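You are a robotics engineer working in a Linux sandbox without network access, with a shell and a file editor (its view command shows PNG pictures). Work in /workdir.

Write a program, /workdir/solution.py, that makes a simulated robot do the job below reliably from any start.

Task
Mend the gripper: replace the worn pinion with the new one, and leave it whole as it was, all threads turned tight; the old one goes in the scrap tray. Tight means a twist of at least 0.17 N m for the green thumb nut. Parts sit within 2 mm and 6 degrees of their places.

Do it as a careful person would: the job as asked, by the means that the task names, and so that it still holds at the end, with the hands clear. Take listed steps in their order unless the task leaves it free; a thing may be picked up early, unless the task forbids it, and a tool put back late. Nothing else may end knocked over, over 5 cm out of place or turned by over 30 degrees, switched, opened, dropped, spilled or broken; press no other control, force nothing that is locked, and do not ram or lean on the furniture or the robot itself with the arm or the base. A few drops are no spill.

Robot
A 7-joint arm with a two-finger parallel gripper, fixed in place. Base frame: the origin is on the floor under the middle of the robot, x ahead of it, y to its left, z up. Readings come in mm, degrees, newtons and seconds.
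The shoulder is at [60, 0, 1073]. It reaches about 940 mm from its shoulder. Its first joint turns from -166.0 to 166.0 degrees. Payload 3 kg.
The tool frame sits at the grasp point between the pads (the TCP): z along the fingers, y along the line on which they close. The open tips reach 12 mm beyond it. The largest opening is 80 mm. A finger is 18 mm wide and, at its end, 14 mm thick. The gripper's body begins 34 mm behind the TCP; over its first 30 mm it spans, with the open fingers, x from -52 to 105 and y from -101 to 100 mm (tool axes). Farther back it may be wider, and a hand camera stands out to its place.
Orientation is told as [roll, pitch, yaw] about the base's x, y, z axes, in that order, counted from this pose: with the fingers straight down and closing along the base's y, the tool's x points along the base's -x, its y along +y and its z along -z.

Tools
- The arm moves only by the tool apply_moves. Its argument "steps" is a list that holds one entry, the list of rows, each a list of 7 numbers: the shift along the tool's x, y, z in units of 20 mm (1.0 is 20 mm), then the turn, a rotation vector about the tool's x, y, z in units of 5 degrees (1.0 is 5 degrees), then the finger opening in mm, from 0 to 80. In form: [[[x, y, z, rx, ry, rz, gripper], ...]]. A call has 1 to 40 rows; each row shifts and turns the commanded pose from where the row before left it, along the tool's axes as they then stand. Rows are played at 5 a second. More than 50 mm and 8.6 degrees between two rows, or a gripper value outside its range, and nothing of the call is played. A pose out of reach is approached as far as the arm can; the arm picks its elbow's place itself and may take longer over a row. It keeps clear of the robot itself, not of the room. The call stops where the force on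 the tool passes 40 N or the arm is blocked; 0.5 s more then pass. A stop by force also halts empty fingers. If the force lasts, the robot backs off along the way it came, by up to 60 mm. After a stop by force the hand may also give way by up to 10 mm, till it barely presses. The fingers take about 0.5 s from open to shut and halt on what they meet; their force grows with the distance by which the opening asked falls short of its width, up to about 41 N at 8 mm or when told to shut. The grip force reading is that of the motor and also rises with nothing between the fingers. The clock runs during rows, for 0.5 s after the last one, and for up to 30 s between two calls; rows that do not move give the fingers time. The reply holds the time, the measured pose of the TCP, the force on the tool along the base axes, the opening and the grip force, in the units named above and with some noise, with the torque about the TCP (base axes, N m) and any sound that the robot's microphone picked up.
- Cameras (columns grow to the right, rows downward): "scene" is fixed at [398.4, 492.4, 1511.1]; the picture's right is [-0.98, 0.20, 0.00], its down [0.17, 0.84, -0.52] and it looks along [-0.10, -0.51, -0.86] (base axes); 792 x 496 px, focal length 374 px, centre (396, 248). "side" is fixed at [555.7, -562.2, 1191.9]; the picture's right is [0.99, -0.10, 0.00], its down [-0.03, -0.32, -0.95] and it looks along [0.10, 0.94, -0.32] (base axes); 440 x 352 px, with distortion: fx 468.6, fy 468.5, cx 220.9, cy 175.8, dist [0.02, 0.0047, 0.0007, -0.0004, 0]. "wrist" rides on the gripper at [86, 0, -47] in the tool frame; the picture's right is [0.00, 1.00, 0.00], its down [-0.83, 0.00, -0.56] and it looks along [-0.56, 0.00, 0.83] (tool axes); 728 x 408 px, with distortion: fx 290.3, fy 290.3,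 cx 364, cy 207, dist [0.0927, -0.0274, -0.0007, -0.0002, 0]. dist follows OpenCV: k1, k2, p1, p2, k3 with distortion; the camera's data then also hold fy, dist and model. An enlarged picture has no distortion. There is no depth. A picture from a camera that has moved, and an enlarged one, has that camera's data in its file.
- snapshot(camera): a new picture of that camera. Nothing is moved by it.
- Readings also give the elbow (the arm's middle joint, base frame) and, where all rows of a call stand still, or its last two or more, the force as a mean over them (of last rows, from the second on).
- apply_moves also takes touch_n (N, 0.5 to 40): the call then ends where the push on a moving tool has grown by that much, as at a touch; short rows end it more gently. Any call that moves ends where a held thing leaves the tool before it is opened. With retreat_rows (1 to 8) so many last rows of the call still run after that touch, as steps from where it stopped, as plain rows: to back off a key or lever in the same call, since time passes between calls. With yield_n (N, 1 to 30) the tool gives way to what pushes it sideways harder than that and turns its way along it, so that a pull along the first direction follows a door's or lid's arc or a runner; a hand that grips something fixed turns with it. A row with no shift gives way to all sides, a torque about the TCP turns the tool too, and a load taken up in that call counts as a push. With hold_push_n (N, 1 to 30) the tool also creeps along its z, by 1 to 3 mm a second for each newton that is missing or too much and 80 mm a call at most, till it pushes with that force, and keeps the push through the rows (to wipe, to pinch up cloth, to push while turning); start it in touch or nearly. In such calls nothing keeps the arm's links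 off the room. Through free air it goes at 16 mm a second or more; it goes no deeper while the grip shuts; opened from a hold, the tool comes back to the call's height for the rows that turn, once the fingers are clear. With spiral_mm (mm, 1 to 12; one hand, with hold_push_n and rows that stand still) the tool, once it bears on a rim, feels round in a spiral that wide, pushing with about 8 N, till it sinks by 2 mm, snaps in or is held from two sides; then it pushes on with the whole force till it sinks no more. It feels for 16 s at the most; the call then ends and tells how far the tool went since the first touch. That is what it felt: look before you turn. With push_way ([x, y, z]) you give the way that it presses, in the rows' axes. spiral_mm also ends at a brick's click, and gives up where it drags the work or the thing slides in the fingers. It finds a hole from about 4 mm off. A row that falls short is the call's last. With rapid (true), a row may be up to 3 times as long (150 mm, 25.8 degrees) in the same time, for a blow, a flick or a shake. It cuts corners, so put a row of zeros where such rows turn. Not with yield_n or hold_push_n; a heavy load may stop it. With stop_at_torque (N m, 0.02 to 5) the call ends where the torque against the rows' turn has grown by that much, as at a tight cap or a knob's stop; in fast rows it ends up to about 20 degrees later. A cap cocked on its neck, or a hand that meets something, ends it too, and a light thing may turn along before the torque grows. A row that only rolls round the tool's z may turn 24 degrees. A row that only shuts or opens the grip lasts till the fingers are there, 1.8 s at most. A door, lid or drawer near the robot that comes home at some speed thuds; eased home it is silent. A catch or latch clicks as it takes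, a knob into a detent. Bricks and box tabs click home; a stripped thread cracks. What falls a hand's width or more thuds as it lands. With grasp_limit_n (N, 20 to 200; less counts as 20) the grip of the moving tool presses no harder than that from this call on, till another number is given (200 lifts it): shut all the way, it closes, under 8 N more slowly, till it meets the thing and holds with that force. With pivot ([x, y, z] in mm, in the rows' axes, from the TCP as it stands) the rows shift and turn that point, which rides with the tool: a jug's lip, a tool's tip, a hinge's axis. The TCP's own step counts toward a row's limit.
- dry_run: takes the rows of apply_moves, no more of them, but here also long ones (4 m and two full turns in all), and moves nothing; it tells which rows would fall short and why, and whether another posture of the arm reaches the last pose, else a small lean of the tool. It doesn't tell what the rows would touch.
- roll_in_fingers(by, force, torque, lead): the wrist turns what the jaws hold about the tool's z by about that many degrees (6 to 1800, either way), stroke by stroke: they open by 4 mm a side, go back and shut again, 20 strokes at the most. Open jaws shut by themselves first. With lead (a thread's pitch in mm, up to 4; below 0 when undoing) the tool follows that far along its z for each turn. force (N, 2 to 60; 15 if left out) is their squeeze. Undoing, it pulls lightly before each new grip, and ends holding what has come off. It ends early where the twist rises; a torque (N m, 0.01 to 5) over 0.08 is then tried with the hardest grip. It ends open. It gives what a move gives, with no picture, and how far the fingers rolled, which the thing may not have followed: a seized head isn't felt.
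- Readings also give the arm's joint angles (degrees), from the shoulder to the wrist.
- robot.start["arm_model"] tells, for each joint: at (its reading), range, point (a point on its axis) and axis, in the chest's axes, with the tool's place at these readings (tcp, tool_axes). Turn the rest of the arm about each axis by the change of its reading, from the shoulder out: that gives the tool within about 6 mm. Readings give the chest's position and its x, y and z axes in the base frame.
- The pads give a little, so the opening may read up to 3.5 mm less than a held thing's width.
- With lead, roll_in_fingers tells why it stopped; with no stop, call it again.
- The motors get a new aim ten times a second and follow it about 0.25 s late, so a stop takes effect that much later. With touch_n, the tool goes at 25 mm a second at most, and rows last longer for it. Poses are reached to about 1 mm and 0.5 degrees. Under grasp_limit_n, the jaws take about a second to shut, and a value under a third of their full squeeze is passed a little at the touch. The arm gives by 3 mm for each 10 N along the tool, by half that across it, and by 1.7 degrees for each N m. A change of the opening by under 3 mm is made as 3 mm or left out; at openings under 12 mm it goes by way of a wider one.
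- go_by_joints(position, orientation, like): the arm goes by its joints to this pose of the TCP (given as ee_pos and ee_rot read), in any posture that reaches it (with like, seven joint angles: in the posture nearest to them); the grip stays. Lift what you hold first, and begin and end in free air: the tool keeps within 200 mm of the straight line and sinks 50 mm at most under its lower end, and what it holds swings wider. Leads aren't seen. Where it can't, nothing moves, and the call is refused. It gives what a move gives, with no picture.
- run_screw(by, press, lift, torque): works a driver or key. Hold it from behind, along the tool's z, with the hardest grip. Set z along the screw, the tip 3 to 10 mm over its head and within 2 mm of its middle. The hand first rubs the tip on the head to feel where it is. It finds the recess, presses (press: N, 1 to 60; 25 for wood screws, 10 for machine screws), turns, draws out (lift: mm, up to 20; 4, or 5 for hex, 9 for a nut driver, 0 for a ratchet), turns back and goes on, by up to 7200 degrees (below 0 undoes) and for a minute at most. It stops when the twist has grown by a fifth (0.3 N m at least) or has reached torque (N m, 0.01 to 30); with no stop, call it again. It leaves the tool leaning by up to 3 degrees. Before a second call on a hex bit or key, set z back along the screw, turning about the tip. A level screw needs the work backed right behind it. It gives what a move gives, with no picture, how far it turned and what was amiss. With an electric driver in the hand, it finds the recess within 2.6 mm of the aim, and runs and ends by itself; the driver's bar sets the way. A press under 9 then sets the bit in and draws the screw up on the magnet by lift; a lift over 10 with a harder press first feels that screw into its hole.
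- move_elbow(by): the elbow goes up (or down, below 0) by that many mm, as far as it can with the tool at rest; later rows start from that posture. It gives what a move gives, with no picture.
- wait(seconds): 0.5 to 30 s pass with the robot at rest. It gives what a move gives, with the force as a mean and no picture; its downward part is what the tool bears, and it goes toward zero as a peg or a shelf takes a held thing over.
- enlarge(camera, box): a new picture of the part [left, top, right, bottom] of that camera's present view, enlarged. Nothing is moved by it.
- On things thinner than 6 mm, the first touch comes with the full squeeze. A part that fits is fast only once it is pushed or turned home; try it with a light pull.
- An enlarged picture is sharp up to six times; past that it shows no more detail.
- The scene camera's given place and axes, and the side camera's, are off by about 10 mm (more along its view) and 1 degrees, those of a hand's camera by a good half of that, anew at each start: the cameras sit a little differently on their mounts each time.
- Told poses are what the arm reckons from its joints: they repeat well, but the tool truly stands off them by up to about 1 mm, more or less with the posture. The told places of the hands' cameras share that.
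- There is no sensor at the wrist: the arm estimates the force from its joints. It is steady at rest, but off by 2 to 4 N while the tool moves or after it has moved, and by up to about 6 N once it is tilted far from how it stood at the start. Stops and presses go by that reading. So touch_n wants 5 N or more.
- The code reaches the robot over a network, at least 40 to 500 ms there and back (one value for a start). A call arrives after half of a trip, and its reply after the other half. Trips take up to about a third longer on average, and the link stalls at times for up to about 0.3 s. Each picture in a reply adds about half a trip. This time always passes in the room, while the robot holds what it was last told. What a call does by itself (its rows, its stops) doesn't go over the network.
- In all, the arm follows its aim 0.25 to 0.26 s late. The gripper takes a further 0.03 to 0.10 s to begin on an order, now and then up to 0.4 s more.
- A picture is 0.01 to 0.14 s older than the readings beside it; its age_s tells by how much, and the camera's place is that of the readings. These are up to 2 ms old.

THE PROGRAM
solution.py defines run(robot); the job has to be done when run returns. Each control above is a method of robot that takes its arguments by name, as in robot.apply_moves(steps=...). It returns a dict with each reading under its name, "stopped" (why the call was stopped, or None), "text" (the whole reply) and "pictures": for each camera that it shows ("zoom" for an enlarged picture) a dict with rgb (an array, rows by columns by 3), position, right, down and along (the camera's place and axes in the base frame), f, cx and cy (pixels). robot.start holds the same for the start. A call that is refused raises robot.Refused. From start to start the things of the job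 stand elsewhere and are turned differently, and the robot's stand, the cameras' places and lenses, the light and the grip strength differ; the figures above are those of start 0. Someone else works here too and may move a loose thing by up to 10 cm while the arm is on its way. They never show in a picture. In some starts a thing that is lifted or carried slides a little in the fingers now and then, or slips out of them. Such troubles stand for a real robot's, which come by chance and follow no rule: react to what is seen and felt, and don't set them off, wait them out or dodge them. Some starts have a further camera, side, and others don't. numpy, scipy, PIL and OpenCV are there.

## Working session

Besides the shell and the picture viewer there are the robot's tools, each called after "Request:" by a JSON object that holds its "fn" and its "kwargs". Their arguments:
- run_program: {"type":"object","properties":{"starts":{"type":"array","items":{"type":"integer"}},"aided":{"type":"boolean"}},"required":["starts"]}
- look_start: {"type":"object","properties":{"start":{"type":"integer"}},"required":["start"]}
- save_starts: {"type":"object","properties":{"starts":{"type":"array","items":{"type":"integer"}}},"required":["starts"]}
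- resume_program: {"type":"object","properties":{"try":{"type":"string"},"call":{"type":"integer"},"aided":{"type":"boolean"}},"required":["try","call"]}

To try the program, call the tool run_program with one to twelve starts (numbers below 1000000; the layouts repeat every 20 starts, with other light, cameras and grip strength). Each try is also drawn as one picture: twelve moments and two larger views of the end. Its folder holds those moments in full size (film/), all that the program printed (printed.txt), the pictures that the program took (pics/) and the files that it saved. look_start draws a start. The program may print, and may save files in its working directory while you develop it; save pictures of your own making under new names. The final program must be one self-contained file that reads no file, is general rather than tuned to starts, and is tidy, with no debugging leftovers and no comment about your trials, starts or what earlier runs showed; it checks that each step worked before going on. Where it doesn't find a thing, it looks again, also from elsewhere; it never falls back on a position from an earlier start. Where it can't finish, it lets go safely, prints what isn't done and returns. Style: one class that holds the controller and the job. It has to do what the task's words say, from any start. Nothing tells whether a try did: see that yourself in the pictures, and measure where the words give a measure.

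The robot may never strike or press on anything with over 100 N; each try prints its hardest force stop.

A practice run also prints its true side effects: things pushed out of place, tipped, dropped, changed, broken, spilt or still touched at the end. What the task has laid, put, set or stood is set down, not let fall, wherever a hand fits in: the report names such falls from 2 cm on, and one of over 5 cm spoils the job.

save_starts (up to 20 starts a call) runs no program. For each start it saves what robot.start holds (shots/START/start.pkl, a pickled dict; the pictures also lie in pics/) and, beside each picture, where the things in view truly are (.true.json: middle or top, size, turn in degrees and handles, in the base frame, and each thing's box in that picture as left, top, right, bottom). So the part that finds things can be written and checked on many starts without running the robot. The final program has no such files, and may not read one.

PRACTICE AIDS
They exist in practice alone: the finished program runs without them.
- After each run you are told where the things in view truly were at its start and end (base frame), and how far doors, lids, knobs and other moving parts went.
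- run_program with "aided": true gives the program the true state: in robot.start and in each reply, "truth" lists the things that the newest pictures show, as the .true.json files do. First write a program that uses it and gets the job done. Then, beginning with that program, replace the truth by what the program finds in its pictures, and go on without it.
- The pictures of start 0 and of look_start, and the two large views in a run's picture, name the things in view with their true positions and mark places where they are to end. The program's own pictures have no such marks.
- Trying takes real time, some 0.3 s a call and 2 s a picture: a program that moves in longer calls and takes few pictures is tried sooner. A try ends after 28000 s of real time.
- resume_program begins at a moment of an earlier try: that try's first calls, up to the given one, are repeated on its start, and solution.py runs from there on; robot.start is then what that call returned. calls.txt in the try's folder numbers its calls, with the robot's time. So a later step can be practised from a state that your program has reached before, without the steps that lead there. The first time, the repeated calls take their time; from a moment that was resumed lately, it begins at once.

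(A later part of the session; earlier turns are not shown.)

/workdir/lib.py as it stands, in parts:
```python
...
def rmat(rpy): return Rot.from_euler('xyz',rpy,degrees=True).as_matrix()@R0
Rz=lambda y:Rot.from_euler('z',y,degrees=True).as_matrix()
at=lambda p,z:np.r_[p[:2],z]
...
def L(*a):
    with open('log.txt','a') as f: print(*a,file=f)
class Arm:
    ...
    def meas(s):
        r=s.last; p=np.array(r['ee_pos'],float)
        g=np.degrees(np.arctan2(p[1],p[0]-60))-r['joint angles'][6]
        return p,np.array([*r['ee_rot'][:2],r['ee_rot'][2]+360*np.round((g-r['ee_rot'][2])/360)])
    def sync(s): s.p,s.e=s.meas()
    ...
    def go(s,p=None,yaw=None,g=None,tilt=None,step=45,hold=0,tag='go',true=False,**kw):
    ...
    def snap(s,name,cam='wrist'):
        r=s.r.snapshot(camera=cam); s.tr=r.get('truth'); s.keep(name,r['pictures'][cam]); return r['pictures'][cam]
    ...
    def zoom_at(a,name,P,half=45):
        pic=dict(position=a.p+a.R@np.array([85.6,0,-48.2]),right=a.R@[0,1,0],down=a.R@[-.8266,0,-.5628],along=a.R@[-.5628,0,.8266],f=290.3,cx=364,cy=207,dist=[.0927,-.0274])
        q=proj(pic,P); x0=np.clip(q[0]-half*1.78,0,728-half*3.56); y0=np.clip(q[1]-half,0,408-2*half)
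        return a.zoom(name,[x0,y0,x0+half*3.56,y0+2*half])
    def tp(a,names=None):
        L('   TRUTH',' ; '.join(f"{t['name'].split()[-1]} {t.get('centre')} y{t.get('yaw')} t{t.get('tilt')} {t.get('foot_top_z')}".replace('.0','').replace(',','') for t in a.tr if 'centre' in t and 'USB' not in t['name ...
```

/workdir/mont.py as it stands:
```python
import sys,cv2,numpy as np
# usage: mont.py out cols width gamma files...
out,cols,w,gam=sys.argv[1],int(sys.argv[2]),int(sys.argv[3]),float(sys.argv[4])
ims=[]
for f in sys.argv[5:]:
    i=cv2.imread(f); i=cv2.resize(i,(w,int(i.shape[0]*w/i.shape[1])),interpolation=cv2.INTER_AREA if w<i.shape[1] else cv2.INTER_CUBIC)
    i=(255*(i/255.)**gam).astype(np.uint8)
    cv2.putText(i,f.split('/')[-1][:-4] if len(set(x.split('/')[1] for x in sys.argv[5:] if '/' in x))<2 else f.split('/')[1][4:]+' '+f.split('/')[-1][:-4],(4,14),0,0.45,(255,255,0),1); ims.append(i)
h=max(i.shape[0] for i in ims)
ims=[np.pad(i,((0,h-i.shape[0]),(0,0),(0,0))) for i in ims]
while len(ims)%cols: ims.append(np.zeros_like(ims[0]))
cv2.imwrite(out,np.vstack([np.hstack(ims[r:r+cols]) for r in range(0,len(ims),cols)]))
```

View /workdir/v/a.png

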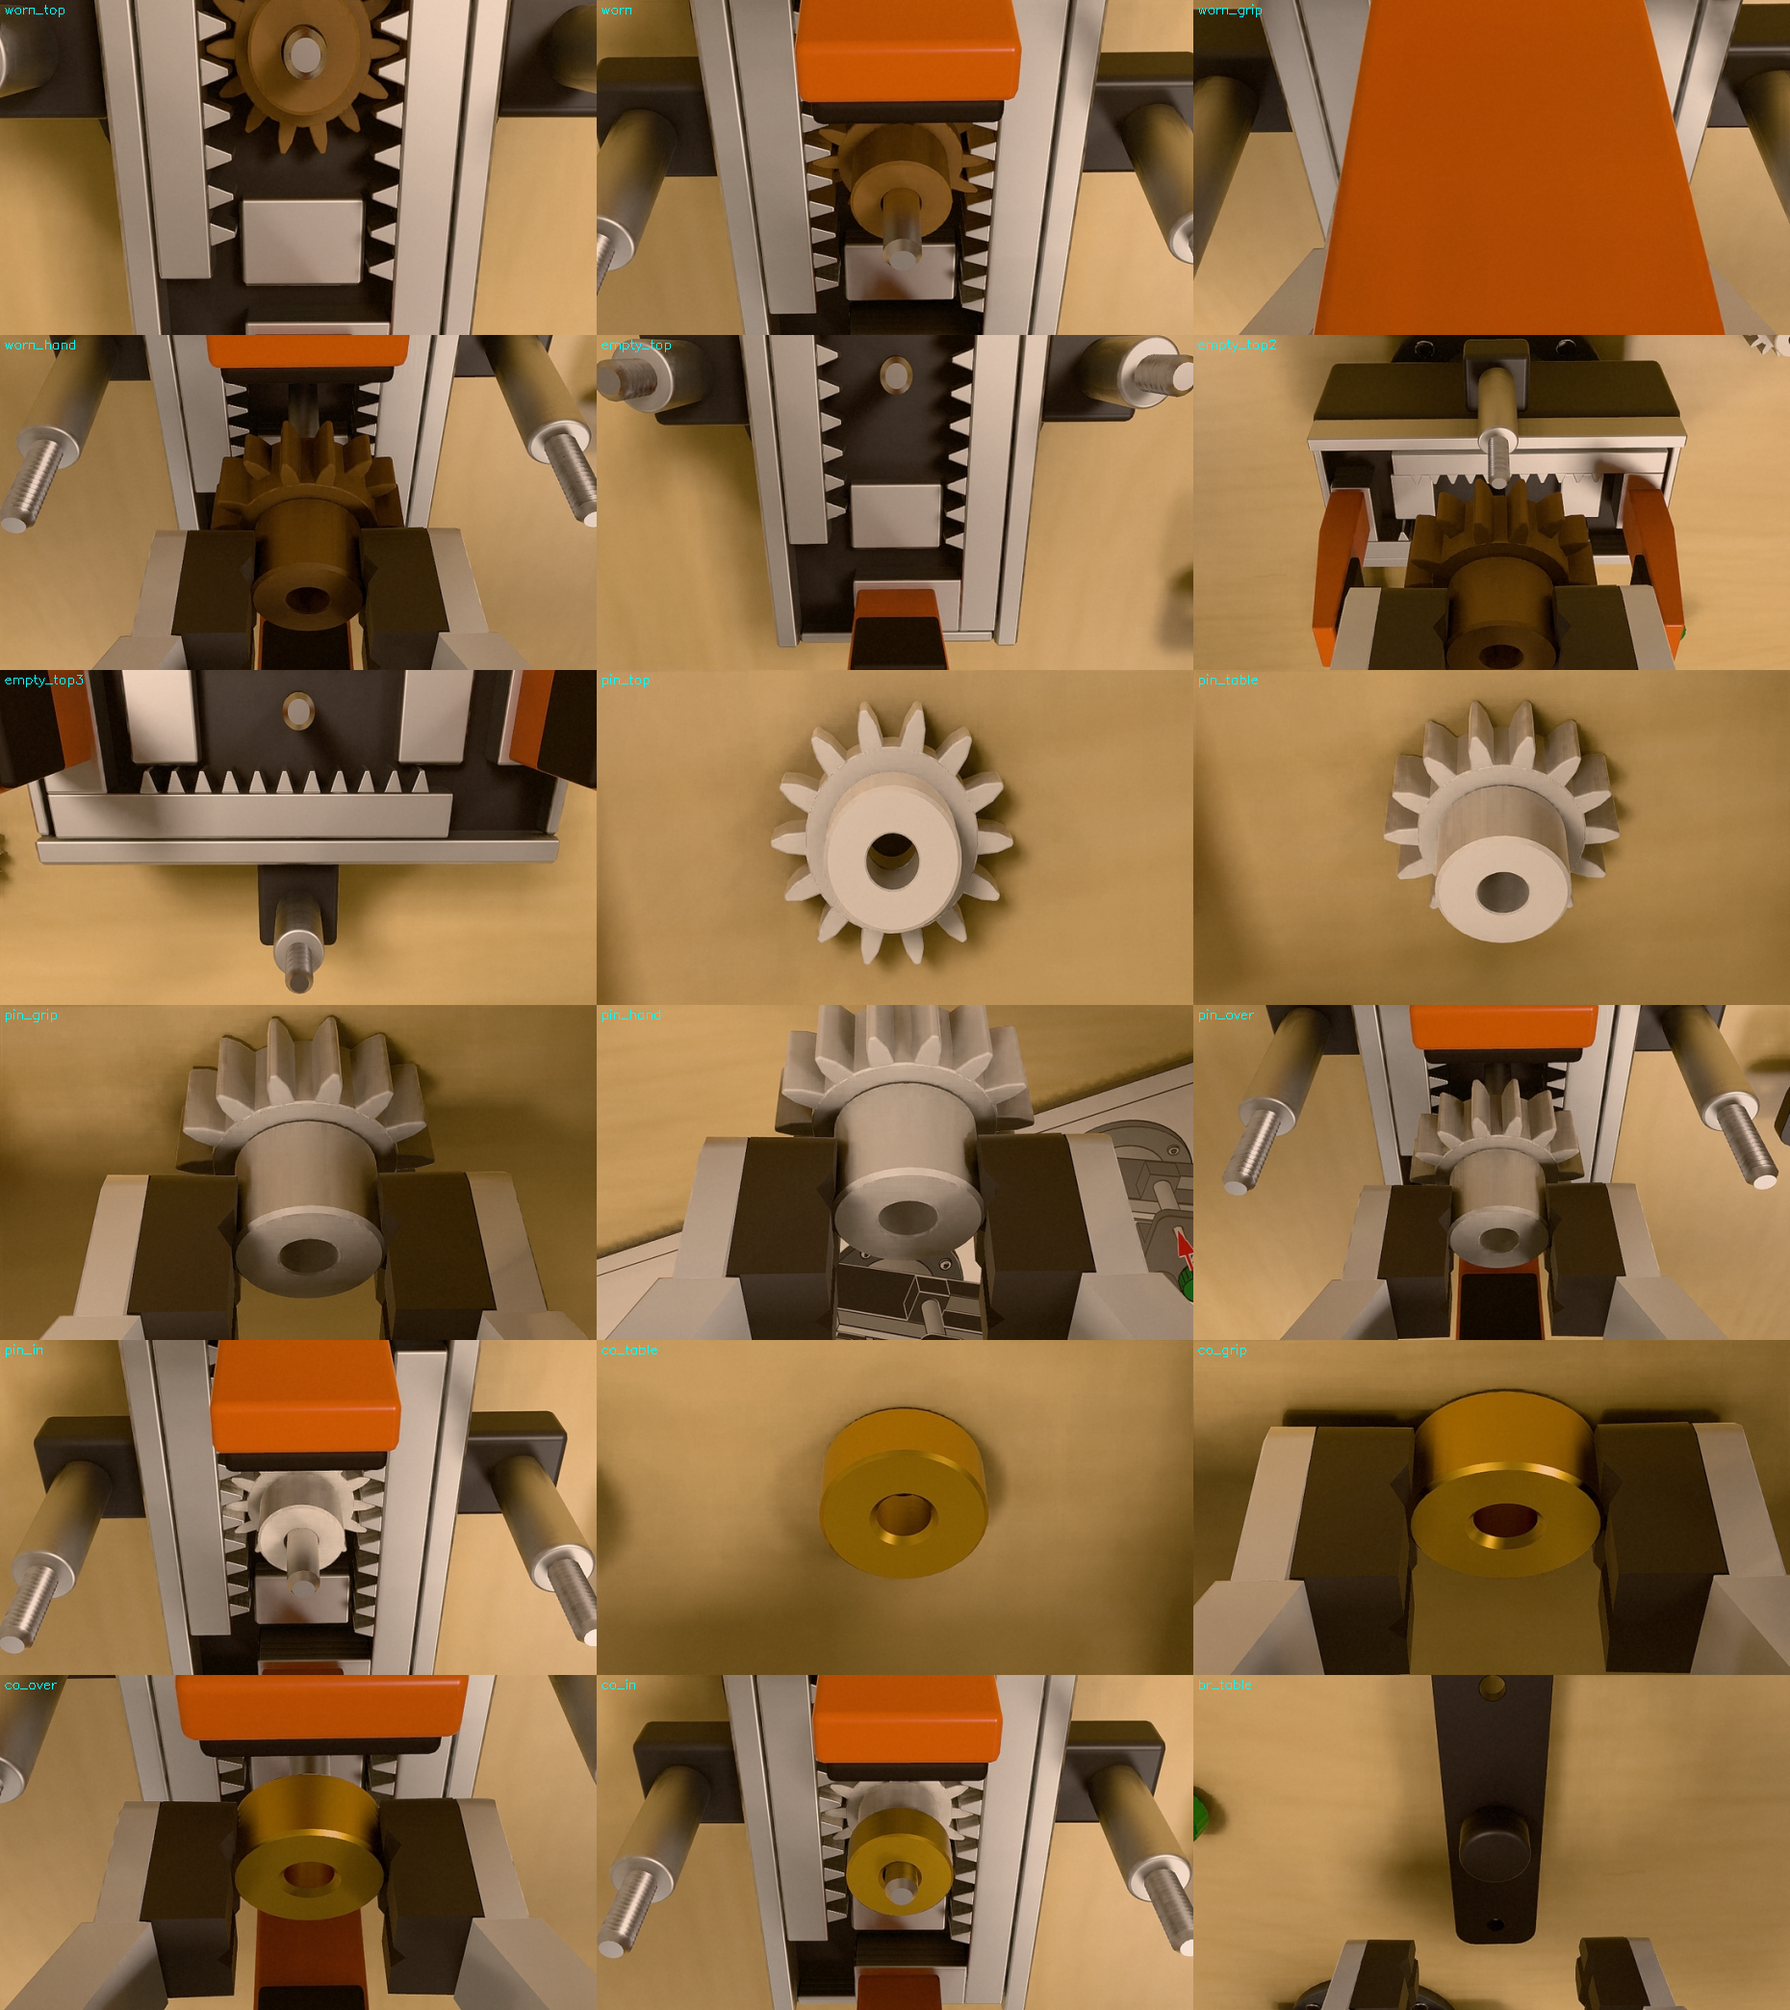

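```bash
cd /workdir; cat > e9.py <<'E'
def run(robot):
    a=Arm(robot)
    get=lambda n:[t for t in a.tr if t['name']==n][0]
    b=get('gripper bridge'); c=np.array(b['centre']); yaw=b['yaw']+90; u=Rz(yaw)@[1,0,0]; v=Rz(yaw)@[0,1,0]
    a.go(at(c-u*150,1090),yaw); a.snap('top'); s0=np.array(get('pinion')['centre']); s=s0
    def rel(tag):
        p=get('pinion'); mp,me=a.meas(); d=rmat(me).T@(np.array(p['centre'])-mp)
        L('   REL',tag,d.round(1),'yaw',round(p['yaw']-me[2]),'tilt',p['tilt'],p['centre'],a.last['grip_width']); return d
    for k in range(4):
        a.go(at(s+u*50,880),yaw,g=34); a.snap(f'p{k}'); p=get('pinion')
        if np.linalg.norm(np.array(p['centre'])-s)>2: print('moved',k,s,p)
        s=np.array(p['centre'])
        if p['tilt']>10: print('tipped',p); return
        a.go(at(s,800)); a.snap(f'q{k}'); p=get('pinion')
        if np.linalg.norm(np.array(p['centre'])-s)>2: print('moved late',k,s,p); s=np.array(p['centre']); a.go(at(s,800))
        a.go(at(s,755)); a.go(at(s,747),step=4); a.go(g=0); a.zoom_at(f'grip{k}',a.p-[0,0,10],70); d0=rel('grip')
        try:
            for j,(pp,yy) in enumerate([(at(s,780),yaw),(at(s,890),yaw),(at(c,890),yaw+90),(at(c,870),yaw+90),(at(s0,890),yaw),(at(s0,760),yaw)]):
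                a.go(pp,yy); a.zoom_at(f'h{k}{j}',a.p-[0,0,10],70) if j in(1,3,5) else None; d=rel(j)
                if np.linalg.norm(d-d0)>1.3: print('slid',k,j,d0.round(1),d.round(1),get('pinion')['tilt']); d0=d
            a.go(at(s0,735),step=2,touch_n=5); a.go(g=34); s=at(a.p,731)
        except RuntimeError:
            print('stop',k,j,a.last['stopped']); a.sync(); a.go(hold=5); a.go(at(a.p,1000),g=34); a.snap(f'lost{k}'); a.go(at(c-u*150,1090),yaw); a.snap(f'lost{k}b'); a.tp(['pinion']); print(get('pinion')); s=np.array(get('pinion')['centre'])
        a.go(at(a.p,max(a.p[2],880)))
E
cat lib.py e9.py > solution.py; python - <<'E'
import pickle
print([pickle.load(open(f'shots/{s}/start.pkl','rb'))['chest position'] for s in range(20)]); print([pickle.load(open(f'shots/{s}/start.pkl','rb'))['ee_pos'] for s in range(20)])
E
```

```text
[[-0.0, 0.1, 1073.0], [-0.0, 0.1, 1072.9], [0.2, -0.1, 1073.1], [0.0, -0.1, 1073.0], [-0.0, 0.1, 1073.0], [-0.1, 0.2, 1073.1], [-0.0, 0.0, 1073.0], [0.1, 0.0, 1072.7], [0.1, -0.1, 1073.1], [-0.0, -0.0, 1073.1], [-0.1, -0.1, 1073.1], [0.1, -0.0, 1073.1], [-0.0, -0.1, 1073.1], [0.1, -0.2, 1073.2], [0.0, 0.0, 1072.9], [-0.0, 0.1, 1073.1], [-0.0, -0.0, 1073.0], [-0.0, 0.0, 1072.8], [0.1, 0.0, 1073.0], [0.3, -0.1, 1073.0]]
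[[396.9, 105.3, 1120.8], [388.3, -105.3, 1047.1], [183.9, -423.5, 1042.5], [369.4, 314.4, 1072.7], [434.0, -42.1, 1086.8], [397.8, 277.6, 1036.1], [347.8, 438.7, 1092.1], [399.0, 324.6, 1113.2], [242.7, 391.6, 1085.5], [430.5, 223.6, 1047.0], [167.2, 500.3, 1104.3], [176.2, -489.8, 1043.5], [458.2, 310.3, 1086.7], [341.2, 323.4, 1093.1], [294.0, 379.1, 1026.6], [398.7, 97.7, 1082.2], [197.8, 393.9, 1021.4], [503.9, -99.8, 1036.6], [372.6, 310.8, 1097.4], [344.5, 341.8, 1071.9]]
```

Request:
{"fn": "run_program", "kwargs": {"starts": [20,25,26,27,28,34,35,38,45,46,47,48], "aided": true}}

```text
start 20: the program ran to its end; ended at 98 s after 82 calls; force stops 0; side effects: none; picture: runs/012_start20/film.png
truly, at the start (base frame, mm): gripper jaw middle [752.0, 327.0, 811.0], turned -45.0 degrees; gripper jaw middle [726.0, 331.0, 811.0], turned 135.0 degrees; pinion middle [619.0, 256.0, 731.0], turned 42.0 degrees; gripper bridge middle [739.0, 329.0, 810.0], turned -45.0 degrees; green thumb nut middle [705.0, 295.0, 822.0], turned -45.0 degrees; green thumb nut middle [773.0, 363.0, 822.0], turned -45.0 degrees; worn pinion middle [739.0, 329.0, 789.0], turned -45.0 degrees; scrap top [909.0, 188.0, 724.0], turned -45.0 degrees
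truly, at the end (base frame, mm): gripper jaw middle [752.0, 327.0, 811.0], turned -45.0 degrees; gripper jaw middle [726.0, 331.0, 811.0], turned 135.0 degrees; pinion middle [620.0, 256.0, 731.0], turned 28.0 degrees; gripper bridge middle [739.0, 329.0, 810.0], turned -45.0 degrees; green thumb nut middle [705.0, 295.0, 822.0], turned -45.0 degrees; green thumb nut middle [773.0, 363.0, 822.0], turned -45.0 degrees; worn pinion middle [739.0, 329.0, 789.0], turned -45.0 degrees; scrap top [909.0, 188.0, 724.0], turned -45.0 degrees; scrap tray middle [909.0, 188.0, 734.0], turned -45.0 degrees; gripper leaflet middle [935.0, 566.0, 853.0], turned -61.0 degrees
slid 0 3 [-0.6 -0.3 15.7] [ 0.5  0.9 16.4] 0
slid 0 4 [ 0.5  0.9 16.4] [-0.7 -0.5 15.5] 0
slid 0 5 [-0.7 -0.5 15.5] [ 0.3 -0.9 16.6] 0
slid 1 2 [ 0.2 -1.3 15.8] [ 1.   0.9 15.9] 0
slid 1 4 [ 1.   0.9 15.9] [ 0.2 -0.8 15.4] 0
slid 2 2 [-0.4 -1.2 15.9] [ 0.9  0.7 15.3] 0
slid 2 4 [ 0.9  0.7 15.3] [ 0.  -0.4 15.6] 0
slid 3 2 [-0.5 -0.8 16.3] [-0.2  0.7 16.2] 1
slid 3 4 [-0.2  0.7 16.2] [-0.3 -1.3 16.4] 0

start 25: the program ran to its end; ended at 82 s after 82 calls; force stops 0; side effects: none; picture: runs/012_start25/film.png
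truly, at the start (base frame, mm): gripper jaw middle [611.0, 397.0, 811.0], turned -45.0 degrees; gripper jaw middle [584.0, 402.0, 811.0], turned 135.0 degrees; pinion middle [610.0, 190.0, 731.0], turned 158.0 degrees; gripper bridge middle [597.0, 400.0, 810.0], turned -45.0 degrees; green thumb nut middle [563.0, 366.0, 822.0], turned -45.0 degrees; green thumb nut middle [631.0, 434.0, 822.0], turned -45.0 degrees; worn pinion middle [597.0, 400.0, 789.0], turned -45.0 degrees; scrap top [767.0, 258.0, 724.0], turned -45.0 degrees
truly, at the end (base frame, mm): gripper jaw middle [611.0, 397.0, 811.0], turned -45.0 degrees; gripper jaw middle [584.0, 402.0, 811.0], turned 135.0 degrees; pinion middle [610.0, 189.0, 731.0], turned 157.0 degrees; brass collar middle [597.0, 400.0, 804.0], turned -45.0 degrees; gripper bridge middle [597.0, 400.0, 810.0], turned -45.0 degrees; green thumb nut middle [563.0, 366.0, 822.0], turned -45.0 degrees; green thumb nut middle [631.0, 434.0, 822.0], turned -45.0 degrees; worn pinion middle [597.0, 400.0, 789.0], turned -45.0 degrees; scrap top [767.0, 258.0, 724.0], turned -45.0 degrees; scrap tray middle [767.0, 258.0, 734.0], turned -45.0 degrees; USB cable connector middle [740.0, -10.0, 723.0], turned 45.0 degrees; USB cable middle [743.0, -21.0, 722.0]; gripper leaflet middle [700.0, 566.0, 853.0], turned -40.0 degrees; ream of paper middle [1025.0, 135.0, 746.0], turned -145.0 degrees
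slid 0 1 [-0.4  0.2 16.1] [ 0.2 -0.6 15.2] 1
slid 0 5 [ 0.2 -0.6 15.2] [-0.3  0.6 16. ] 1
slid 1 0 [-36.4 -35.9  15.7] [-36.  -36.3  48.6] 0
slid 1 1 [-36.  -36.3  48.6] [-37.1 -36.  158. ] 0
slid 1 2 [-37.1 -36.  158. ] [193.6 101.7 159.4] 0
slid 1 3 [193.6 101.7 159.4] [195.  102.1 139.2] 0
slid 1 4 [195.  102.1 139.2] [-36.8 -36.8 159.5] 0
slid 1 5 [-36.8 -36.8 159.5] [-37.4 -36.5  29.2] 0
moved 2 [610. 190. 731.] {'name': 'pinion', 'centre': [662.0, 190.0, 731.0], 'size': [31.0, 32.0, 22.0], 'yaw': 158.0, 'tilt': 0, 'foot_top_z': [720.0, 742.0]}

start 26: the program ran to its end; ended at 90 s after 83 calls; force stops 0; side effects: none; picture: runs/012_start26/film.png
truly, at the start (base frame, mm): gripper jaw middle [575.0, 433.0, 811.0], turned -45.0 degrees; gripper jaw middle [549.0, 437.0, 811.0], turned 135.0 degrees; pinion middle [316.0, 413.0, 731.0], turned 52.0 degrees; gripper bridge middle [562.0, 435.0, 810.0], turned -45.0 degrees; green thumb nut middle [528.0, 401.0, 822.0], turned -45.0 degrees; green thumb nut middle [596.0, 469.0, 822.0], turned -45.0 degrees; worn pinion middle [562.0, 435.0, 789.0], turned -45.0 degrees; scrap top [666.0, 356.0, 724.0], turned 136.0 degrees
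truly, at the end (base frame, mm): gripper jaw middle [575.0, 433.0, 811.0], turned -45.0 degrees; gripper jaw middle [549.0, 437.0, 811.0], turned 135.0 degrees; pinion middle [316.0, 413.0, 731.0], turned 56.0 degrees; brass collar middle [562.0, 435.0, 804.0], turned -45.0 degrees; gripper bridge middle [562.0, 435.0, 810.0], turned -45.0 degrees; green thumb nut middle [528.0, 401.0, 822.0], turned -45.0 degrees; green thumb nut middle [596.0, 469.0, 822.0], turned -45.0 degrees; worn pinion middle [562.0, 435.0, 789.0], turned -45.0 degrees; scrap top [666.0, 356.0, 724.0], turned 136.0 degrees; scrap tray middle [666.0, 356.0, 734.0], turned 136.0 degrees
slid 0 2 [-0.5 -0.4 16.1] [-1.6  0.9 16.6] 1
slid 0 5 [-1.6  0.9 16.6] [-0.8 -0.4 16.3] 0
slid 1 2 [-0.3 -0.3 16.2] [-1.2  0.7 16.4] 0
slid 1 5 [-1.2  0.7 16.4] [ 0.3  0.6 17.3] 0
moved late 2 [316. 414. 731.] {'name': 'pinion', 'centre': [357.0, 396.0, 731.0], 'size': [31.0, 32.0, 22.0], 'yaw': 56.0, 'tilt': 0, 'foot_top_z': [720.0, 742.0]}
slid 2 0 [-17.7 -44.6  16.1] [-18.2 -44.9  48.7] 0
slid 2 1 [-18.2 -44.9  48.7] [-18.  -45.1 159.5] 0
slid 2 2 [-18.  -45.1 159.5] [-72.9 153.3 159.3] 0
slid 2 3 [-72.9 153.3 159.3] [-72.1 154.7 138.5] 0
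slid 2 4 [-72.1 154.7 138.5] [-35.4 -85.  159.2] 0
slid 2 5 [-35.4 -85.  159.2] [-35.7 -85.9  29.1] 0
moved 3 [316. 413. 731.] {'name': 'pinion', 'centre': [401.0, 377.0, 731.0], 'size': [31.0, 32.0, 22.0], 'yaw': 56.0, 'tilt': 0, 'foot_top_z': [720.0, 742.0]}
slid 3 2 [-0.5  0.3 15.7] [-1.7  0.7 15.9] 0
slid 3 4 [-1.7  0.7 15.9] [-0.7 -0.4 16. ] 0

start 27: the program ran to its end; ended at 106 s after 83 calls; force stops 0; side effects: none; picture: runs/012_start27/film.png
truly, at the start (base frame, mm): gripper jaw middle [540.0, 327.0, 811.0], turned -45.0 degrees; gripper jaw middle [513.0, 331.0, 811.0], turned 135.0 degrees; pinion middle [254.0, 351.0, 731.0], turned -21.0 degrees; brass collar middle [527.0, 329.0, 804.0], turned -45.0 degrees; gripper bridge middle [527.0, 329.0, 810.0], turned -45.0 degrees; green thumb nut middle [493.0, 295.0, 822.0], turned -45.0 degrees; green thumb nut middle [561.0, 363.0, 822.0], turned -45.0 degrees; worn pinion middle [527.0, 329.0, 789.0], turned -45.0 degrees; scrap top [399.0, 257.0, 724.0], turned -97.0 degrees; scrap tray middle [399.0, 257.0, 734.0], turned -97.0 degrees
truly, at the end (base frame, mm): gripper jaw middle [540.0, 327.0, 811.0], turned -45.0 degrees; gripper jaw middle [513.0, 331.0, 811.0], turned 135.0 degrees; pinion middle [345.0, 375.0, 731.0], turned -24.0 degrees; brass collar middle [527.0, 329.0, 804.0], turned -45.0 degrees; gripper bridge middle [527.0, 329.0, 810.0], turned -45.0 degrees; green thumb nut middle [493.0, 295.0, 822.0], turned -45.0 degrees; green thumb nut middle [561.0, 363.0, 822.0], turned -45.0 degrees; worn pinion middle [527.0, 329.0, 789.0], turned -45.0 degrees; scrap top [399.0, 257.0, 724.0], turned -97.0 degrees; scrap tray middle [399.0,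 257.0, 734.0], turned -97.0 degrees
moved late 3 [254. 350. 731.] {'name': 'pinion', 'centre': [325.0, 370.0, 731.0], 'size': [31.0, 32.0, 22.0], 'yaw': -24.0, 'tilt': 0, 'foot_top_z': [720.0, 742.0]}
slid 3 0 [-17.9 -10.4  15.7] [-18.7 -11.5  48.9] 0
slid 3 1 [-18.7 -11.5  48.9] [-17.9 -11.1 158.4] 0
slid 3 2 [-17.9 -11.1 158.4] [-160.7   95.5  158.4] 0
slid 3 3 [-160.7   95.5  158.4] [-160.3   96.7  139.1] 0
slid 3 4 [-160.3   96.7  139.1] [-81.5 -47.4 159. ] 0
slid 3 5 [-81.5 -47.4 159. ] [-81.9 -47.4  28.6] 0

start 28: the program ran to its end; ended at 92 s after 82 calls; force stops 0; side effects: none; picture: runs/012_start28/film.png
truly, at the start (base frame, mm): gripper jaw middle [611.0, 256.0, 811.0], turned -45.0 degrees; gripper jaw middle [584.0, 261.0, 811.0], turned 135.0 degrees; pinion middle [379.0, 297.0, 731.0], turned 8.0 degrees; brass collar middle [597.0, 258.0, 804.0], turned -45.0 degrees; gripper bridge middle [597.0, 258.0, 810.0], turned -45.0 degrees; green thumb nut middle [564.0, 224.0, 822.0], turned -45.0 degrees; green thumb nut middle [631.0, 292.0, 822.0], turned -45.0 degrees; worn pinion middle [597.0, 258.0, 789.0], turned -45.0 degrees; scrap top [521.0, 178.0, 727.0], turned -162.0 degrees; USB cable connector middle [664.0, -159.0, 723.0], turned -135.0 degrees; USB cable connector middle [740.0, -152.0, 723.0], turned 45.0 degrees; USB cable middle [743.0, -162.0, 722.0]
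truly, at the end (base frame, mm): gripper jaw middle [611.0, 256.0, 811.0], turned -45.0 degrees; gripper jaw middle [584.0, 261.0, 811.0], turned 135.0 degrees; pinion middle [380.0, 297.0, 731.0], turned 1.0 degrees; brass collar middle [597.0, 258.0, 804.0], turned -45.0 degrees; gripper bridge middle [597.0, 258.0, 810.0], turned -45.0 degrees; green thumb nut middle [564.0, 224.0, 822.0], turned -45.0 degrees; green thumb nut middle [631.0, 292.0, 822.0], turned -45.0 degrees; worn pinion middle [597.0, 258.0, 789.0], turned -45.0 degrees; scrap top [521.0, 178.0, 727.0], turned -162.0 degrees; scrap tray middle [520.0, 177.0, 737.0], turned -162.0 degrees; gripper leaflet middle [730.0, 461.0, 853.0], turned -25.0 degrees
slid 0 2 [ 0.1  0.3 15.6] [-1.5  1.1 15.8] 1
slid 0 4 [-1.5  1.1 15.8] [-0.   0.4 14.9] 1
slid 1 2 [ 0.3  0.1 16.3] [-1.3  0.6 16. ] 0
slid 1 4 [-1.3  0.6 16. ] [ 0.5  0.5 16. ] 0
slid 3 2 [ 0.  -0.  15.5] [-1.8  0.5 17.9] 0
slid 3 4 [-1.8  0.5 17.9] [-0.2  0.5 17.7] 0

start 34: the program ran to its end; ended at 83 s after 80 calls; force stops 0; side effects: none; picture: runs/012_start34/film.png
truly, at the start (base frame, mm): gripper jaw middle [646.0, 362.0, 811.0], turned -45.0 degrees; gripper jaw middle [620.0, 367.0, 811.0], turned 135.0 degrees; pinion middle [512.0, 305.0, 731.0], turned 157.0 degrees; gripper bridge middle [633.0, 364.0, 810.0], turned -45.0 degrees; green thumb nut middle [599.0, 330.0, 822.0], turned -45.0 degrees; green thumb nut middle [667.0, 398.0, 822.0], turned -45.0 degrees; worn pinion middle [633.0, 364.0, 789.0], turned -45.0 degrees; scrap top [803.0, 223.0, 724.0], turned -45.0 degrees; USB cable connector middle [699.0, -53.0, 723.0], turned -135.0 degrees; USB cable connector middle [775.0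, -46.0, 723.0], turned 45.0 degrees; USB cable middle [778.0, -56.0, 722.0]
truly, at the end (base frame, mm): gripper jaw middle [646.0, 362.0, 811.0], turned -45.0 degrees; gripper jaw middle [620.0, 367.0, 811.0], turned 135.0 degrees; pinion middle [512.0, 305.0, 731.0], turned 168.0 degrees; gripper bridge middle [633.0, 364.0, 810.0], turned -45.0 degrees; green thumb nut middle [599.0, 330.0, 822.0], turned -45.0 degrees; green thumb nut middle [667.0, 398.0, 822.0], turned -45.0 degrees; worn pinion middle [633.0, 364.0, 789.0], turned -45.0 degrees; scrap top [803.0, 223.0, 724.0], turned -45.0 degrees; scrap tray middle [803.0, 223.0, 734.0], turned -45.0 degrees; gripper leaflet middle [830.0, 489.0, 853.0], turned -33.0 degrees
stop 1 2 stopped in row 3: the held thing left the tool; the commanded pose is now the measured one
{'name': 'pinion', 'centre': [535.0, 320.0, 731.0], 'size': [31.0, 32.0, 22.0], 'yaw': 168.0, 'tilt': 0, 'foot_top_z': [720.0, 742.0]}
slid 2 0 [-0.1 -0.4 15.6] [-1.4 -0.8 15.7] 0
slid 2 2 [-1.4 -0.8 15.7] [-0.   0.2 16.1] 0
slid 3 2 [-0.5 -0.6 16.1] [ 0.4  0.6 16.8] 0
slid 3 4 [ 0.4  0.6 16.8] [ 0.2 -0.7 16.2] 0

start 35: the program ran to its end; ended at 42 s after 42 calls; force stops 0; side effects: none; picture: runs/012_start35/film.png
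truly, at the start (base frame, mm): gripper jaw middle [575.0, 291.0, 811.0], turned -45.0 degrees; gripper jaw middle [549.0, 296.0, 811.0], turned 135.0 degrees; pinion middle [455.0, 175.0, 731.0], turned 8.0 degrees; brass collar middle [562.0, 293.0, 804.0], turned -45.0 degrees; gripper bridge middle [562.0, 293.0, 810.0], turned -45.0 degrees; green thumb nut middle [528.0, 260.0, 822.0], turned -45.0 degrees; green thumb nut middle [596.0, 327.0, 822.0], turned -45.0 degrees; worn pinion middle [562.0, 293.0, 789.0], turned -45.0 degrees; scrap top [651.0, 350.0, 724.0], turned 149.0 degrees
truly, at the end (base frame, mm): gripper jaw middle [575.0, 291.0, 811.0], turned -45.0 degrees; gripper jaw middle [549.0, 296.0, 811.0], turned 135.0 degrees; pinion middle [408.0, 148.0, 736.0], turned -58.0 degrees; brass collar middle [562.0, 293.0, 804.0], turned -45.0 degrees; gripper bridge middle [562.0, 293.0, 810.0], turned -45.0 degrees; green thumb nut middle [528.0, 260.0, 822.0], turned -45.0 degrees; green thumb nut middle [596.0, 327.0, 822.0], turned -45.0 degrees; worn pinion middle [562.0, 293.0, 789.0], turned -45.0 degrees; scrap top [651.0, 350.0, 724.0], turned 149.0 degrees; scrap tray middle [651.0, 350.0, 734.0], turned 149.0 degrees; USB cable middle [707.0, -127.0, 722.0]; gripper leaflet middle [698.0, 549.0, 853.0], turned -48.0 degrees
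slid 1 1 [-0.4 -0.2 16.4] [ 31.2   7.8 133.6] 91
stop 1 2 stopped in row 1: the held thing left the tool; the commanded pose is now the measured one
{'name': 'pinion', 'centre': [408.0, 148.0, 736.0], 'size': [31.0, 32.0, 22.0], 'yaw': -58.0, 'tilt': 90, 'foot_top_z': [714.0, 758.0]}
tipped {'name': 'pinion', 'centre': [408.0, 148.0, 736.0], 'size': [31.0, 32.0, 22.0], 'yaw': -58.0, 'tilt': 90, 'foot_top_z': [714.0, 758.0]}

start 38: the program ran to its end; ended at 105 s after 83 calls; force stops 0; side effects: none; picture: runs/012_start38/film.png
truly, at the start (base frame, mm): gripper jaw middle [611.0, 327.0, 811.0], turned -45.0 degrees; gripper jaw middle [584.0, 331.0, 811.0], turned 135.0 degrees; pinion middle [461.0, 441.0, 731.0], turned -93.0 degrees; gripper bridge middle [597.0, 329.0, 810.0], turned -45.0 degrees; green thumb nut middle [564.0, 295.0, 822.0], turned -45.0 degrees; green thumb nut middle [631.0, 363.0, 822.0], turned -45.0 degrees; worn pinion middle [597.0, 329.0, 789.0], turned -45.0 degrees; scrap top [440.0, 279.0, 724.0], turned 17.0 degrees; USB cable connector middle [664.0, -89.0, 723.0], turned -135.0 degrees
truly, at the end (base frame, mm): gripper jaw middle [611.0, 327.0, 811.0], turned -45.0 degrees; gripper jaw middle [584.0, 331.0, 811.0], turned 135.0 degrees; pinion middle [471.0, 522.0, 731.0], turned -90.0 degrees; brass collar middle [597.0, 329.0, 804.0], turned -45.0 degrees; gripper bridge middle [597.0, 329.0, 810.0], turned -45.0 degrees; green thumb nut middle [564.0, 295.0, 822.0], turned -45.0 degrees; green thumb nut middle [631.0, 363.0, 822.0], turned -45.0 degrees; worn pinion middle [597.0, 329.0, 789.0], turned -45.0 degrees; scrap top [440.0, 279.0, 724.0], turned 17.0 degrees; scrap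 tray middle [440.0, 279.0, 734.0], turned 17.0 degrees; gripper leaflet middle [845.0, 469.0, 853.0], turned -41.0 degrees
moved late 3 [462. 441. 731.] {'name': 'pinion', 'centre': [469.0, 498.0, 731.0], 'size': [31.0, 32.0, 22.0], 'yaw': -91.0, 'tilt': 0, 'foot_top_z': [720.0, 742.0]}
slid 3 0 [-18.3  16.2  15.9] [-18.5  16.1  48.6] 0
slid 3 1 [-18.5  16.1  48.6] [-18.6  16.3 159.2] 0
slid 3 2 [-18.6  16.3 159.2] [-226.4  -47.4  158.3] 0
slid 3 3 [-226.4  -47.4  158.3] [-226.8  -45.7  138.4] 0
slid 3 4 [-226.8  -45.7  138.4] [-63.2  51.9 158.3] 0
slid 3 5 [-63.2  51.9 158.3] [-63.1  51.2  29.3] 0

start 45: the program ran to its end; ended at 106 s after 82 calls; force stops 0; side effects: none; picture: runs/012_start45/film.png
truly, at the start (base frame, mm): gripper jaw middle [611.0, 397.0, 811.0], turned -45.0 degrees; gripper jaw middle [584.0, 402.0, 811.0], turned 135.0 degrees; pinion middle [610.0, 190.0, 731.0], turned 158.0 degrees; brass collar middle [597.0, 400.0, 804.0], turned -45.0 degrees; gripper bridge middle [597.0, 400.0, 810.0], turned -45.0 degrees; green thumb nut middle [563.0, 366.0, 822.0], turned -45.0 degrees; green thumb nut middle [631.0, 434.0, 822.0], turned -45.0 degrees; worn pinion middle [597.0, 400.0, 789.0], turned -45.0 degrees; scrap top [767.0, 258.0, 724.0], turned -45.0 degrees
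truly, at the end (base frame, mm): gripper jaw middle [611.0, 397.0, 811.0], turned -45.0 degrees; gripper jaw middle [584.0, 402.0, 811.0], turned 135.0 degrees; pinion middle [611.0, 190.0, 731.0], turned 150.0 degrees; brass collar middle [597.0, 400.0, 804.0], turned -45.0 degrees; gripper bridge middle [597.0, 400.0, 810.0], turned -45.0 degrees; green thumb nut middle [563.0, 366.0, 822.0], turned -45.0 degrees; green thumb nut middle [631.0, 434.0, 822.0], turned -45.0 degrees; worn pinion middle [597.0, 400.0, 789.0], turned -45.0 degrees; scrap top [767.0, 258.0, 724.0], turned -45.0 degrees; scrap tray middle [767.0, 258.0, 734.0], turned -45.0 degrees; USB cable connector middle [664.0, -18.0, 723.0], turned -135.0 degrees; USB cable connector middle [740.0, -10.0, 723.0], turned 45.0 degrees; USB cable middle [743.0, -21.0, 722.0]; gripper leaflet middle [700.0, 566.0, 853.0], turned -40.0 degrees; ream of paper middle [1025.0, 135.0, 746.0], turned -145.0 degrees
slid 0 2 [ 0.1  0.4 15.8] [ 0.1  0.5 18.6] 0
slid 2 2 [ 0.   0.  16.6] [-0.8  0.3 19.3] 0

start 46: the program ran to its end; ended at 89 s after 83 calls; force stops 0; side effects: none; picture: runs/012_start46/film.png
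truly, at the start (base frame, mm): gripper jaw middle [575.0, 433.0, 811.0], turned -45.0 degrees; gripper jaw middle [549.0, 437.0, 811.0], turned 135.0 degrees; pinion middle [316.0, 413.0, 731.0], turned 52.0 degrees; brass collar middle [562.0, 435.0, 804.0], turned -45.0 degrees; gripper bridge middle [562.0, 435.0, 810.0], turned -45.0 degrees; green thumb nut middle [528.0, 401.0, 822.0], turned -45.0 degrees; green thumb nut middle [596.0, 469.0, 822.0], turned -45.0 degrees; worn pinion middle [562.0, 435.0, 789.0], turned -45.0 degrees; scrap top [666.0, 356.0, 724.0], turned 136.0 degrees; USB cable connector middle [629.0, 17.0, 723.0], turned -135.0 degrees; USB cable connector middle [704.0, 25.0, 723.0], turned 45.0 degrees; USB cable middle [707.0, 14.0, 722.0]
truly, at the end (base frame, mm): gripper jaw middle [575.0, 433.0, 811.0], turned -45.0 degrees; gripper jaw middle [549.0, 437.0, 811.0], turned 135.0 degrees; pinion middle [316.0, 414.0, 731.0], turned 59.0 degrees; brass collar middle [562.0, 435.0, 804.0], turned -45.0 degrees; gripper bridge middle [562.0, 435.0, 810.0], turned -45.0 degrees; green thumb nut middle [528.0, 401.0, 822.0], turned -45.0 degrees; green thumb nut middle [596.0, 469.0, 822.0], turned -45.0 degrees; worn pinion middle [562.0, 435.0, 789.0], turned -45.0 degrees; scrap top [666.0, 356.0, 724.0], turned 136.0 degrees; scrap tray middle [666.0, 356.0, 734.0], turned 136.0 degrees
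moved late 1 [317. 413. 731.] {'name': 'pinion', 'centre': [270.0, 446.0, 731.0], 'size': [31.0, 32.0, 22.0], 'yaw': 59.0, 'tilt': 0, 'foot_top_z': [720.0, 742.0]}

start 47: the program ran to its end; ended at 101 s after 82 calls; force stops 0; side effects: none; picture: runs/012_start47/film.png
truly, at the start (base frame, mm): gripper jaw middle [540.0, 327.0, 811.0], turned -45.0 degrees; gripper jaw middle [514.0, 331.0, 811.0], turned 135.0 degrees; pinion middle [254.0, 351.0, 731.0], turned -21.0 degrees; brass collar middle [527.0, 329.0, 804.0], turned -45.0 degrees; gripper bridge middle [527.0, 329.0, 810.0], turned -45.0 degrees; green thumb nut middle [493.0, 295.0, 822.0], turned -45.0 degrees; green thumb nut middle [561.0, 363.0, 822.0], turned -45.0 degrees; worn pinion middle [527.0, 329.0, 789.0], turned -45.0 degrees; scrap top [400.0, 257.0, 724.0], turned -97.0 degrees; scrap tray middle [400.0, 257.0, 734.0], turned -97.0 degrees; USB cable connector middle [593.0, -89.0, 723.0], turned -135.0 degrees
truly, at the end (base frame, mm): gripper jaw middle [540.0, 327.0, 811.0], turned -45.0 degrees; gripper jaw middle [514.0, 331.0, 811.0], turned 135.0 degrees; pinion middle [255.0, 351.0, 731.0], turned -21.0 degrees; brass collar middle [527.0, 329.0, 804.0], turned -45.0 degrees; gripper bridge middle [527.0, 329.0, 810.0], turned -45.0 degrees; green thumb nut middle [493.0, 295.0, 822.0], turned -45.0 degrees; green thumb nut middle [561.0, 363.0, 822.0], turned -45.0 degrees; worn pinion middle [527.0, 329.0, 789.0], turned -45.0 degrees; scrap top [400.0, 257.0, 724.0], turned -97.0 degrees; scrap tray middle [400.0, 257.0, 734.0], turned -97.0 degrees

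start 48: the program ran to its end; ended at 125 s after 82 calls; force stops 0; side effects: none; picture: runs/012_start48/film.png
truly, at the start (base frame, mm): gripper jaw middle [611.0, 256.0, 811.0], turned -45.0 degrees; gripper jaw middle [584.0, 260.0, 811.0], turned 135.0 degrees; pinion middle [379.0, 297.0, 731.0], turned 8.0 degrees; brass collar middle [598.0, 258.0, 804.0], turned -45.0 degrees; gripper bridge middle [598.0, 258.0, 810.0], turned -45.0 degrees; green thumb nut middle [564.0, 224.0, 822.0], turned -45.0 degrees; green thumb nut middle [631.0, 292.0, 822.0], turned -45.0 degrees; worn pinion middle [598.0, 258.0, 789.0], turned -45.0 degrees; scrap top [521.0, 178.0, 727.0], turned -162.0 degrees; scrap tray middle [521.0, 177.0, 737.0], turned -162.0 degrees
truly, at the end (base frame, mm): gripper jaw middle [611.0, 256.0, 811.0], turned -45.0 degrees; gripper jaw middle [584.0, 260.0, 811.0], turned 135.0 degrees; pinion middle [379.0, 298.0, 731.0], turned 7.0 degrees; brass collar middle [598.0, 258.0, 804.0], turned -45.0 degrees; gripper bridge middle [598.0, 258.0, 810.0], turned -45.0 degrees; green thumb nut middle [564.0, 224.0, 822.0], turned -45.0 degrees; green thumb nut middle [631.0, 292.0, 822.0], turned -45.0 degrees; worn pinion middle [598.0, 258.0, 789.0], turned -45.0 degrees; scrap top [521.0, 178.0, 727.0], turned -162.0 degrees; scrap tray middle [521.0, 177.0, 737.0], turned -162.0 degrees; gripper leaflet middle [730.0, 460.0, 853.0], turned -25.0 degrees
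slid 0 2 [ 0.8 -0.5 16.5] [-0.2  0.4 16.6] 0
slid 0 4 [-0.2  0.4 16.6] [ 0.6 -0.8 16. ] 0
slid 2 3 [-0.3 -0.5 16. ] [-0.1  1.  15.7] 0
slid 3 3 [-0.4 -0.4 14.8] [-0.2  0.6 16. ] 0
slid 3 4 [-0.2  0.6 16. ] [-1.  -0.1 14.9] 0
```

```bash
cd /workdir; grep -n -B9 -A3 "left the tool" runs/012_start34/log.txt | cut -c1-220; echo; grep -B8 -A2 "left the tool" runs/012_start35/log.txt | cut -c1-220; echo; grep -A12 "REL grip" runs/012_start45/log.txt | head -14 | cut -c1-200; python mont.py v/a.png 3 600 0.8 runs/012_start45/{grip0,h01,h03}.png runs/012_start28/{grip3,h31,h33}.png runs/012_start35/{grip1,lost1,lost1b}.png
```

```text
24-go 27.1 p[512.4 303.8 800.1] r[-0.1 -0.1 45.3] F[-1.3 -0.9 0.3] M[0.11 -0.19 0.09] w33.8 g0.1 q3 13.0 
25-go 28.1 p[512.8 304.5 755.1] r[0.0 0.0 45.3] F[-0.4 0.6 -0.4] M[-0.13 0.0 0.15] w33.8 g0.1 q3 10.6 
26-go 29.1 p[513.4 303.8 746.9] r[-0.1 0.0 45.3] F[-0.4 0.7 -0.7] M[-0.1 0.08 -0.05] w33.8 g0.1 q3 10.1 
27-go 30.2 p[513.3 303.8 746.9] r[-0.1 0.0 45.3] F[-0.49 0.61 -0.76] M[-0.09 0.04 -0.06] w15.6 g42.4 q3 10.1 
28-   REL grip [ 0.1 -1.  15.9] yaw 111 tilt 0 [514.0, 303.0, 731.0] 15.6
29-go 31.2 p[512.6 303.4 779.3] r[0.0 0.0 45.3] F[-0.7 -0.3 -0.2] M[-0.02 0.03 0.04] w15.6 g41.8 q3 11.9 
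30-   REL 0 [ 0.  -0.6 16.3] yaw 111 tilt 0 [513.0, 303.0, 763.0] 15.6
31-go 32.5 p[512.4 303.3 890.0] r[0.0 0.0 45.3] F[-0.6 0.3 -0.8] M[0.11 0.0 0.01] w15.6 g42.1 q3 17.3 
32-   REL 1 [-0.2 -0.6 16. ] yaw 111 tilt 0 [513.0, 303.0, 874.0] 15.6
33:go 33.8 p[544.3 318.7 890.1] r[0.1 0.3 68.4] F[-0.6 -0.1 0.3] M[0.09 -0.17 0.17] w0.0 g32.1 q3 19.9 heard: thud stopped in row 3: the held thing left the tool; the commanded pose is now the measured one
34-go 35.6 p[544.1 318.9 890.2] r[0.0 0.2 68.2] F[-0.2 -0.21 0.11] M[0.11 0.0 0.13] w0.0 g32.2 q3 19.9 
35-go 36.9 p[544.2 318.3 999.3] r[0.1 0.2 68.2] F[-1.4 -1.1 0.3] M[0.26 -0.08 0.06] w34.1 g0.1 q3 22.3 
36-go 38.4 p[525.9 257.6 1089.7] r[-0.1 -0.1 45.0] F[0.4 -0.6 0.1] M[0.18 -0.08 0.04] w34.1 g0.2 q3 19.5 

go 29.0 p[456.0 175.3 754.7] r[0.1 0.1 44.9] F[-0.3 0.1 -0.8] M[-0.31 0.18 0.16] w33.8 g0.0 q3 -8.0 
go 30.1 p[455.6 174.8 747.3] r[0.1 0.0 44.9] F[0.5 0.8 0.6] M[-0.13 -0.05 0.15] w33.8 g0.1 q3 -6.9 
go 31.2 p[455.6 174.8 747.4] r[0.1 0.0 44.9] F[0.59 0.74 0.62] M[-0.14 -0.04 0.15] w15.9 g38.0 q3 -6.9 
   REL grip [-0.4 -0.2 16.4] yaw -38 tilt 0 [456.0, 175.0, 731.0] 15.9
go 32.4 p[455.6 175.2 779.8] r[0.1 0.1 44.8] F[0.2 0.0 -1.5] M[-0.01 0.02 0.02] w15.9 g38.0 q3 -12.9 
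   REL 0 [-0.2 -0.5 15.8] yaw -38 tilt 0 [456.0, 175.0, 764.0] 15.9
go 33.6 p[456.0 174.5 889.5] r[0.1 0.1 44.9] F[1.2 0.6 -2.3] M[0.02 0.07 -0.1] w4.7 g0.0 q3 -23.2 
   REL 1 [ 31.2   7.8 133.6] yaw -103 tilt 91 [428.0, 158.0, 756.0] 4.7
go 34.6 p[457.5 176.3 890.7] r[0.1 0.0 45.9] F[-0.2 -0.1 -0.5] M[-0.21 -0.11 0.01] w0.0 g29.2 q3 -23.1 stopped in row 1: the held thing left the tool; the commanded pose is now the measured one
go 36.4 p[457.3 176.3 890.6] r[0.1 0.0 45.9] F[-0.42 -0.35 -0.5] M[-0.18 -0.13 0.01] w0.0 g28.8 q3 -23.1 
go 37.7 p[457.0 175.7 999.5] r[0.1 0.0 45.9] F[0.2 0.6 -1.6] M[-0.08 0.12 0.18] w34.1 g0.0 q3 -20.8 

   REL grip [ 0.1  0.4 15.8] yaw 112 tilt 1 [610.0, 190.0, 731.0] 15.8
go 12.1 p[609.8 190.2 780.6] r[0.0 -0.1 45.0] F[-0.1 -1.7 -0.6] M[0.31 -0.17 -0.16] w15.8 g41.2 q3 -11.4 
   REL 0 [ 0.  -0.3 15.6] yaw 112 tilt 1 [610.0, 190.0, 765.0] 15.8
go 13.5 p[609.7 189.7 889.7] r[0.0 -0.1 45.0] F[0.7 -0.9 -1.5] M[0.1 0.12 -0.13] w15.8 g41.1 q3 -16.7 
   REL 1 [-0.4  0.  15.7] yaw 110 tilt 0 [610.0, 190.0, 874.0] 15.8
go 17.1 p[597.2 400.4 890.6] r[-0.1 0.0 134.8] F[-0.8 -2.7 -1.2] M[0.27 -0.04 -0.24] w15.6 g40.4 q3 2.5 
   REL 2 [ 0.1  0.5 18.6] yaw -254 tilt 0 [597.0, 400.0, 872.0] 15.6
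go 18.1 p[597.1 400.1 869.9] r[-0.1 0.0 134.7] F[0.0 -1.7 0.0] M[0.05 -0.08 -0.01] w15.6 g40.9 q3 2.6 
   REL 3 [ 0.   0.2 18.9] yaw -254 tilt 0 [597.0, 400.0, 851.0] 15.6
go 21.6 p[609.9 190.0 890.2] r[-0.1 0.2 45.0] F[0.3 -0.8 -0.8] M[-0.11 0.14 -0.15] w15.6 g41.0 q3 -17.4 
   REL 4 [-0.1 -0.  18.2] yaw 107 tilt 0 [610.0, 190.0, 872.0] 15.6
go 23.1 p[609.9 190.5 759.6] r[-0.2 0.1 45.1] F[-0.3 -0.7 -0.1] M[-0.03 -0.03 -0.11] w15.6 g40.6 q3 -11.2 
   REL 5 [ 0.3 -0.4 18.6] yaw 107 tilt 0 [610.0, 190.0, 741.0] 15.6
--
```

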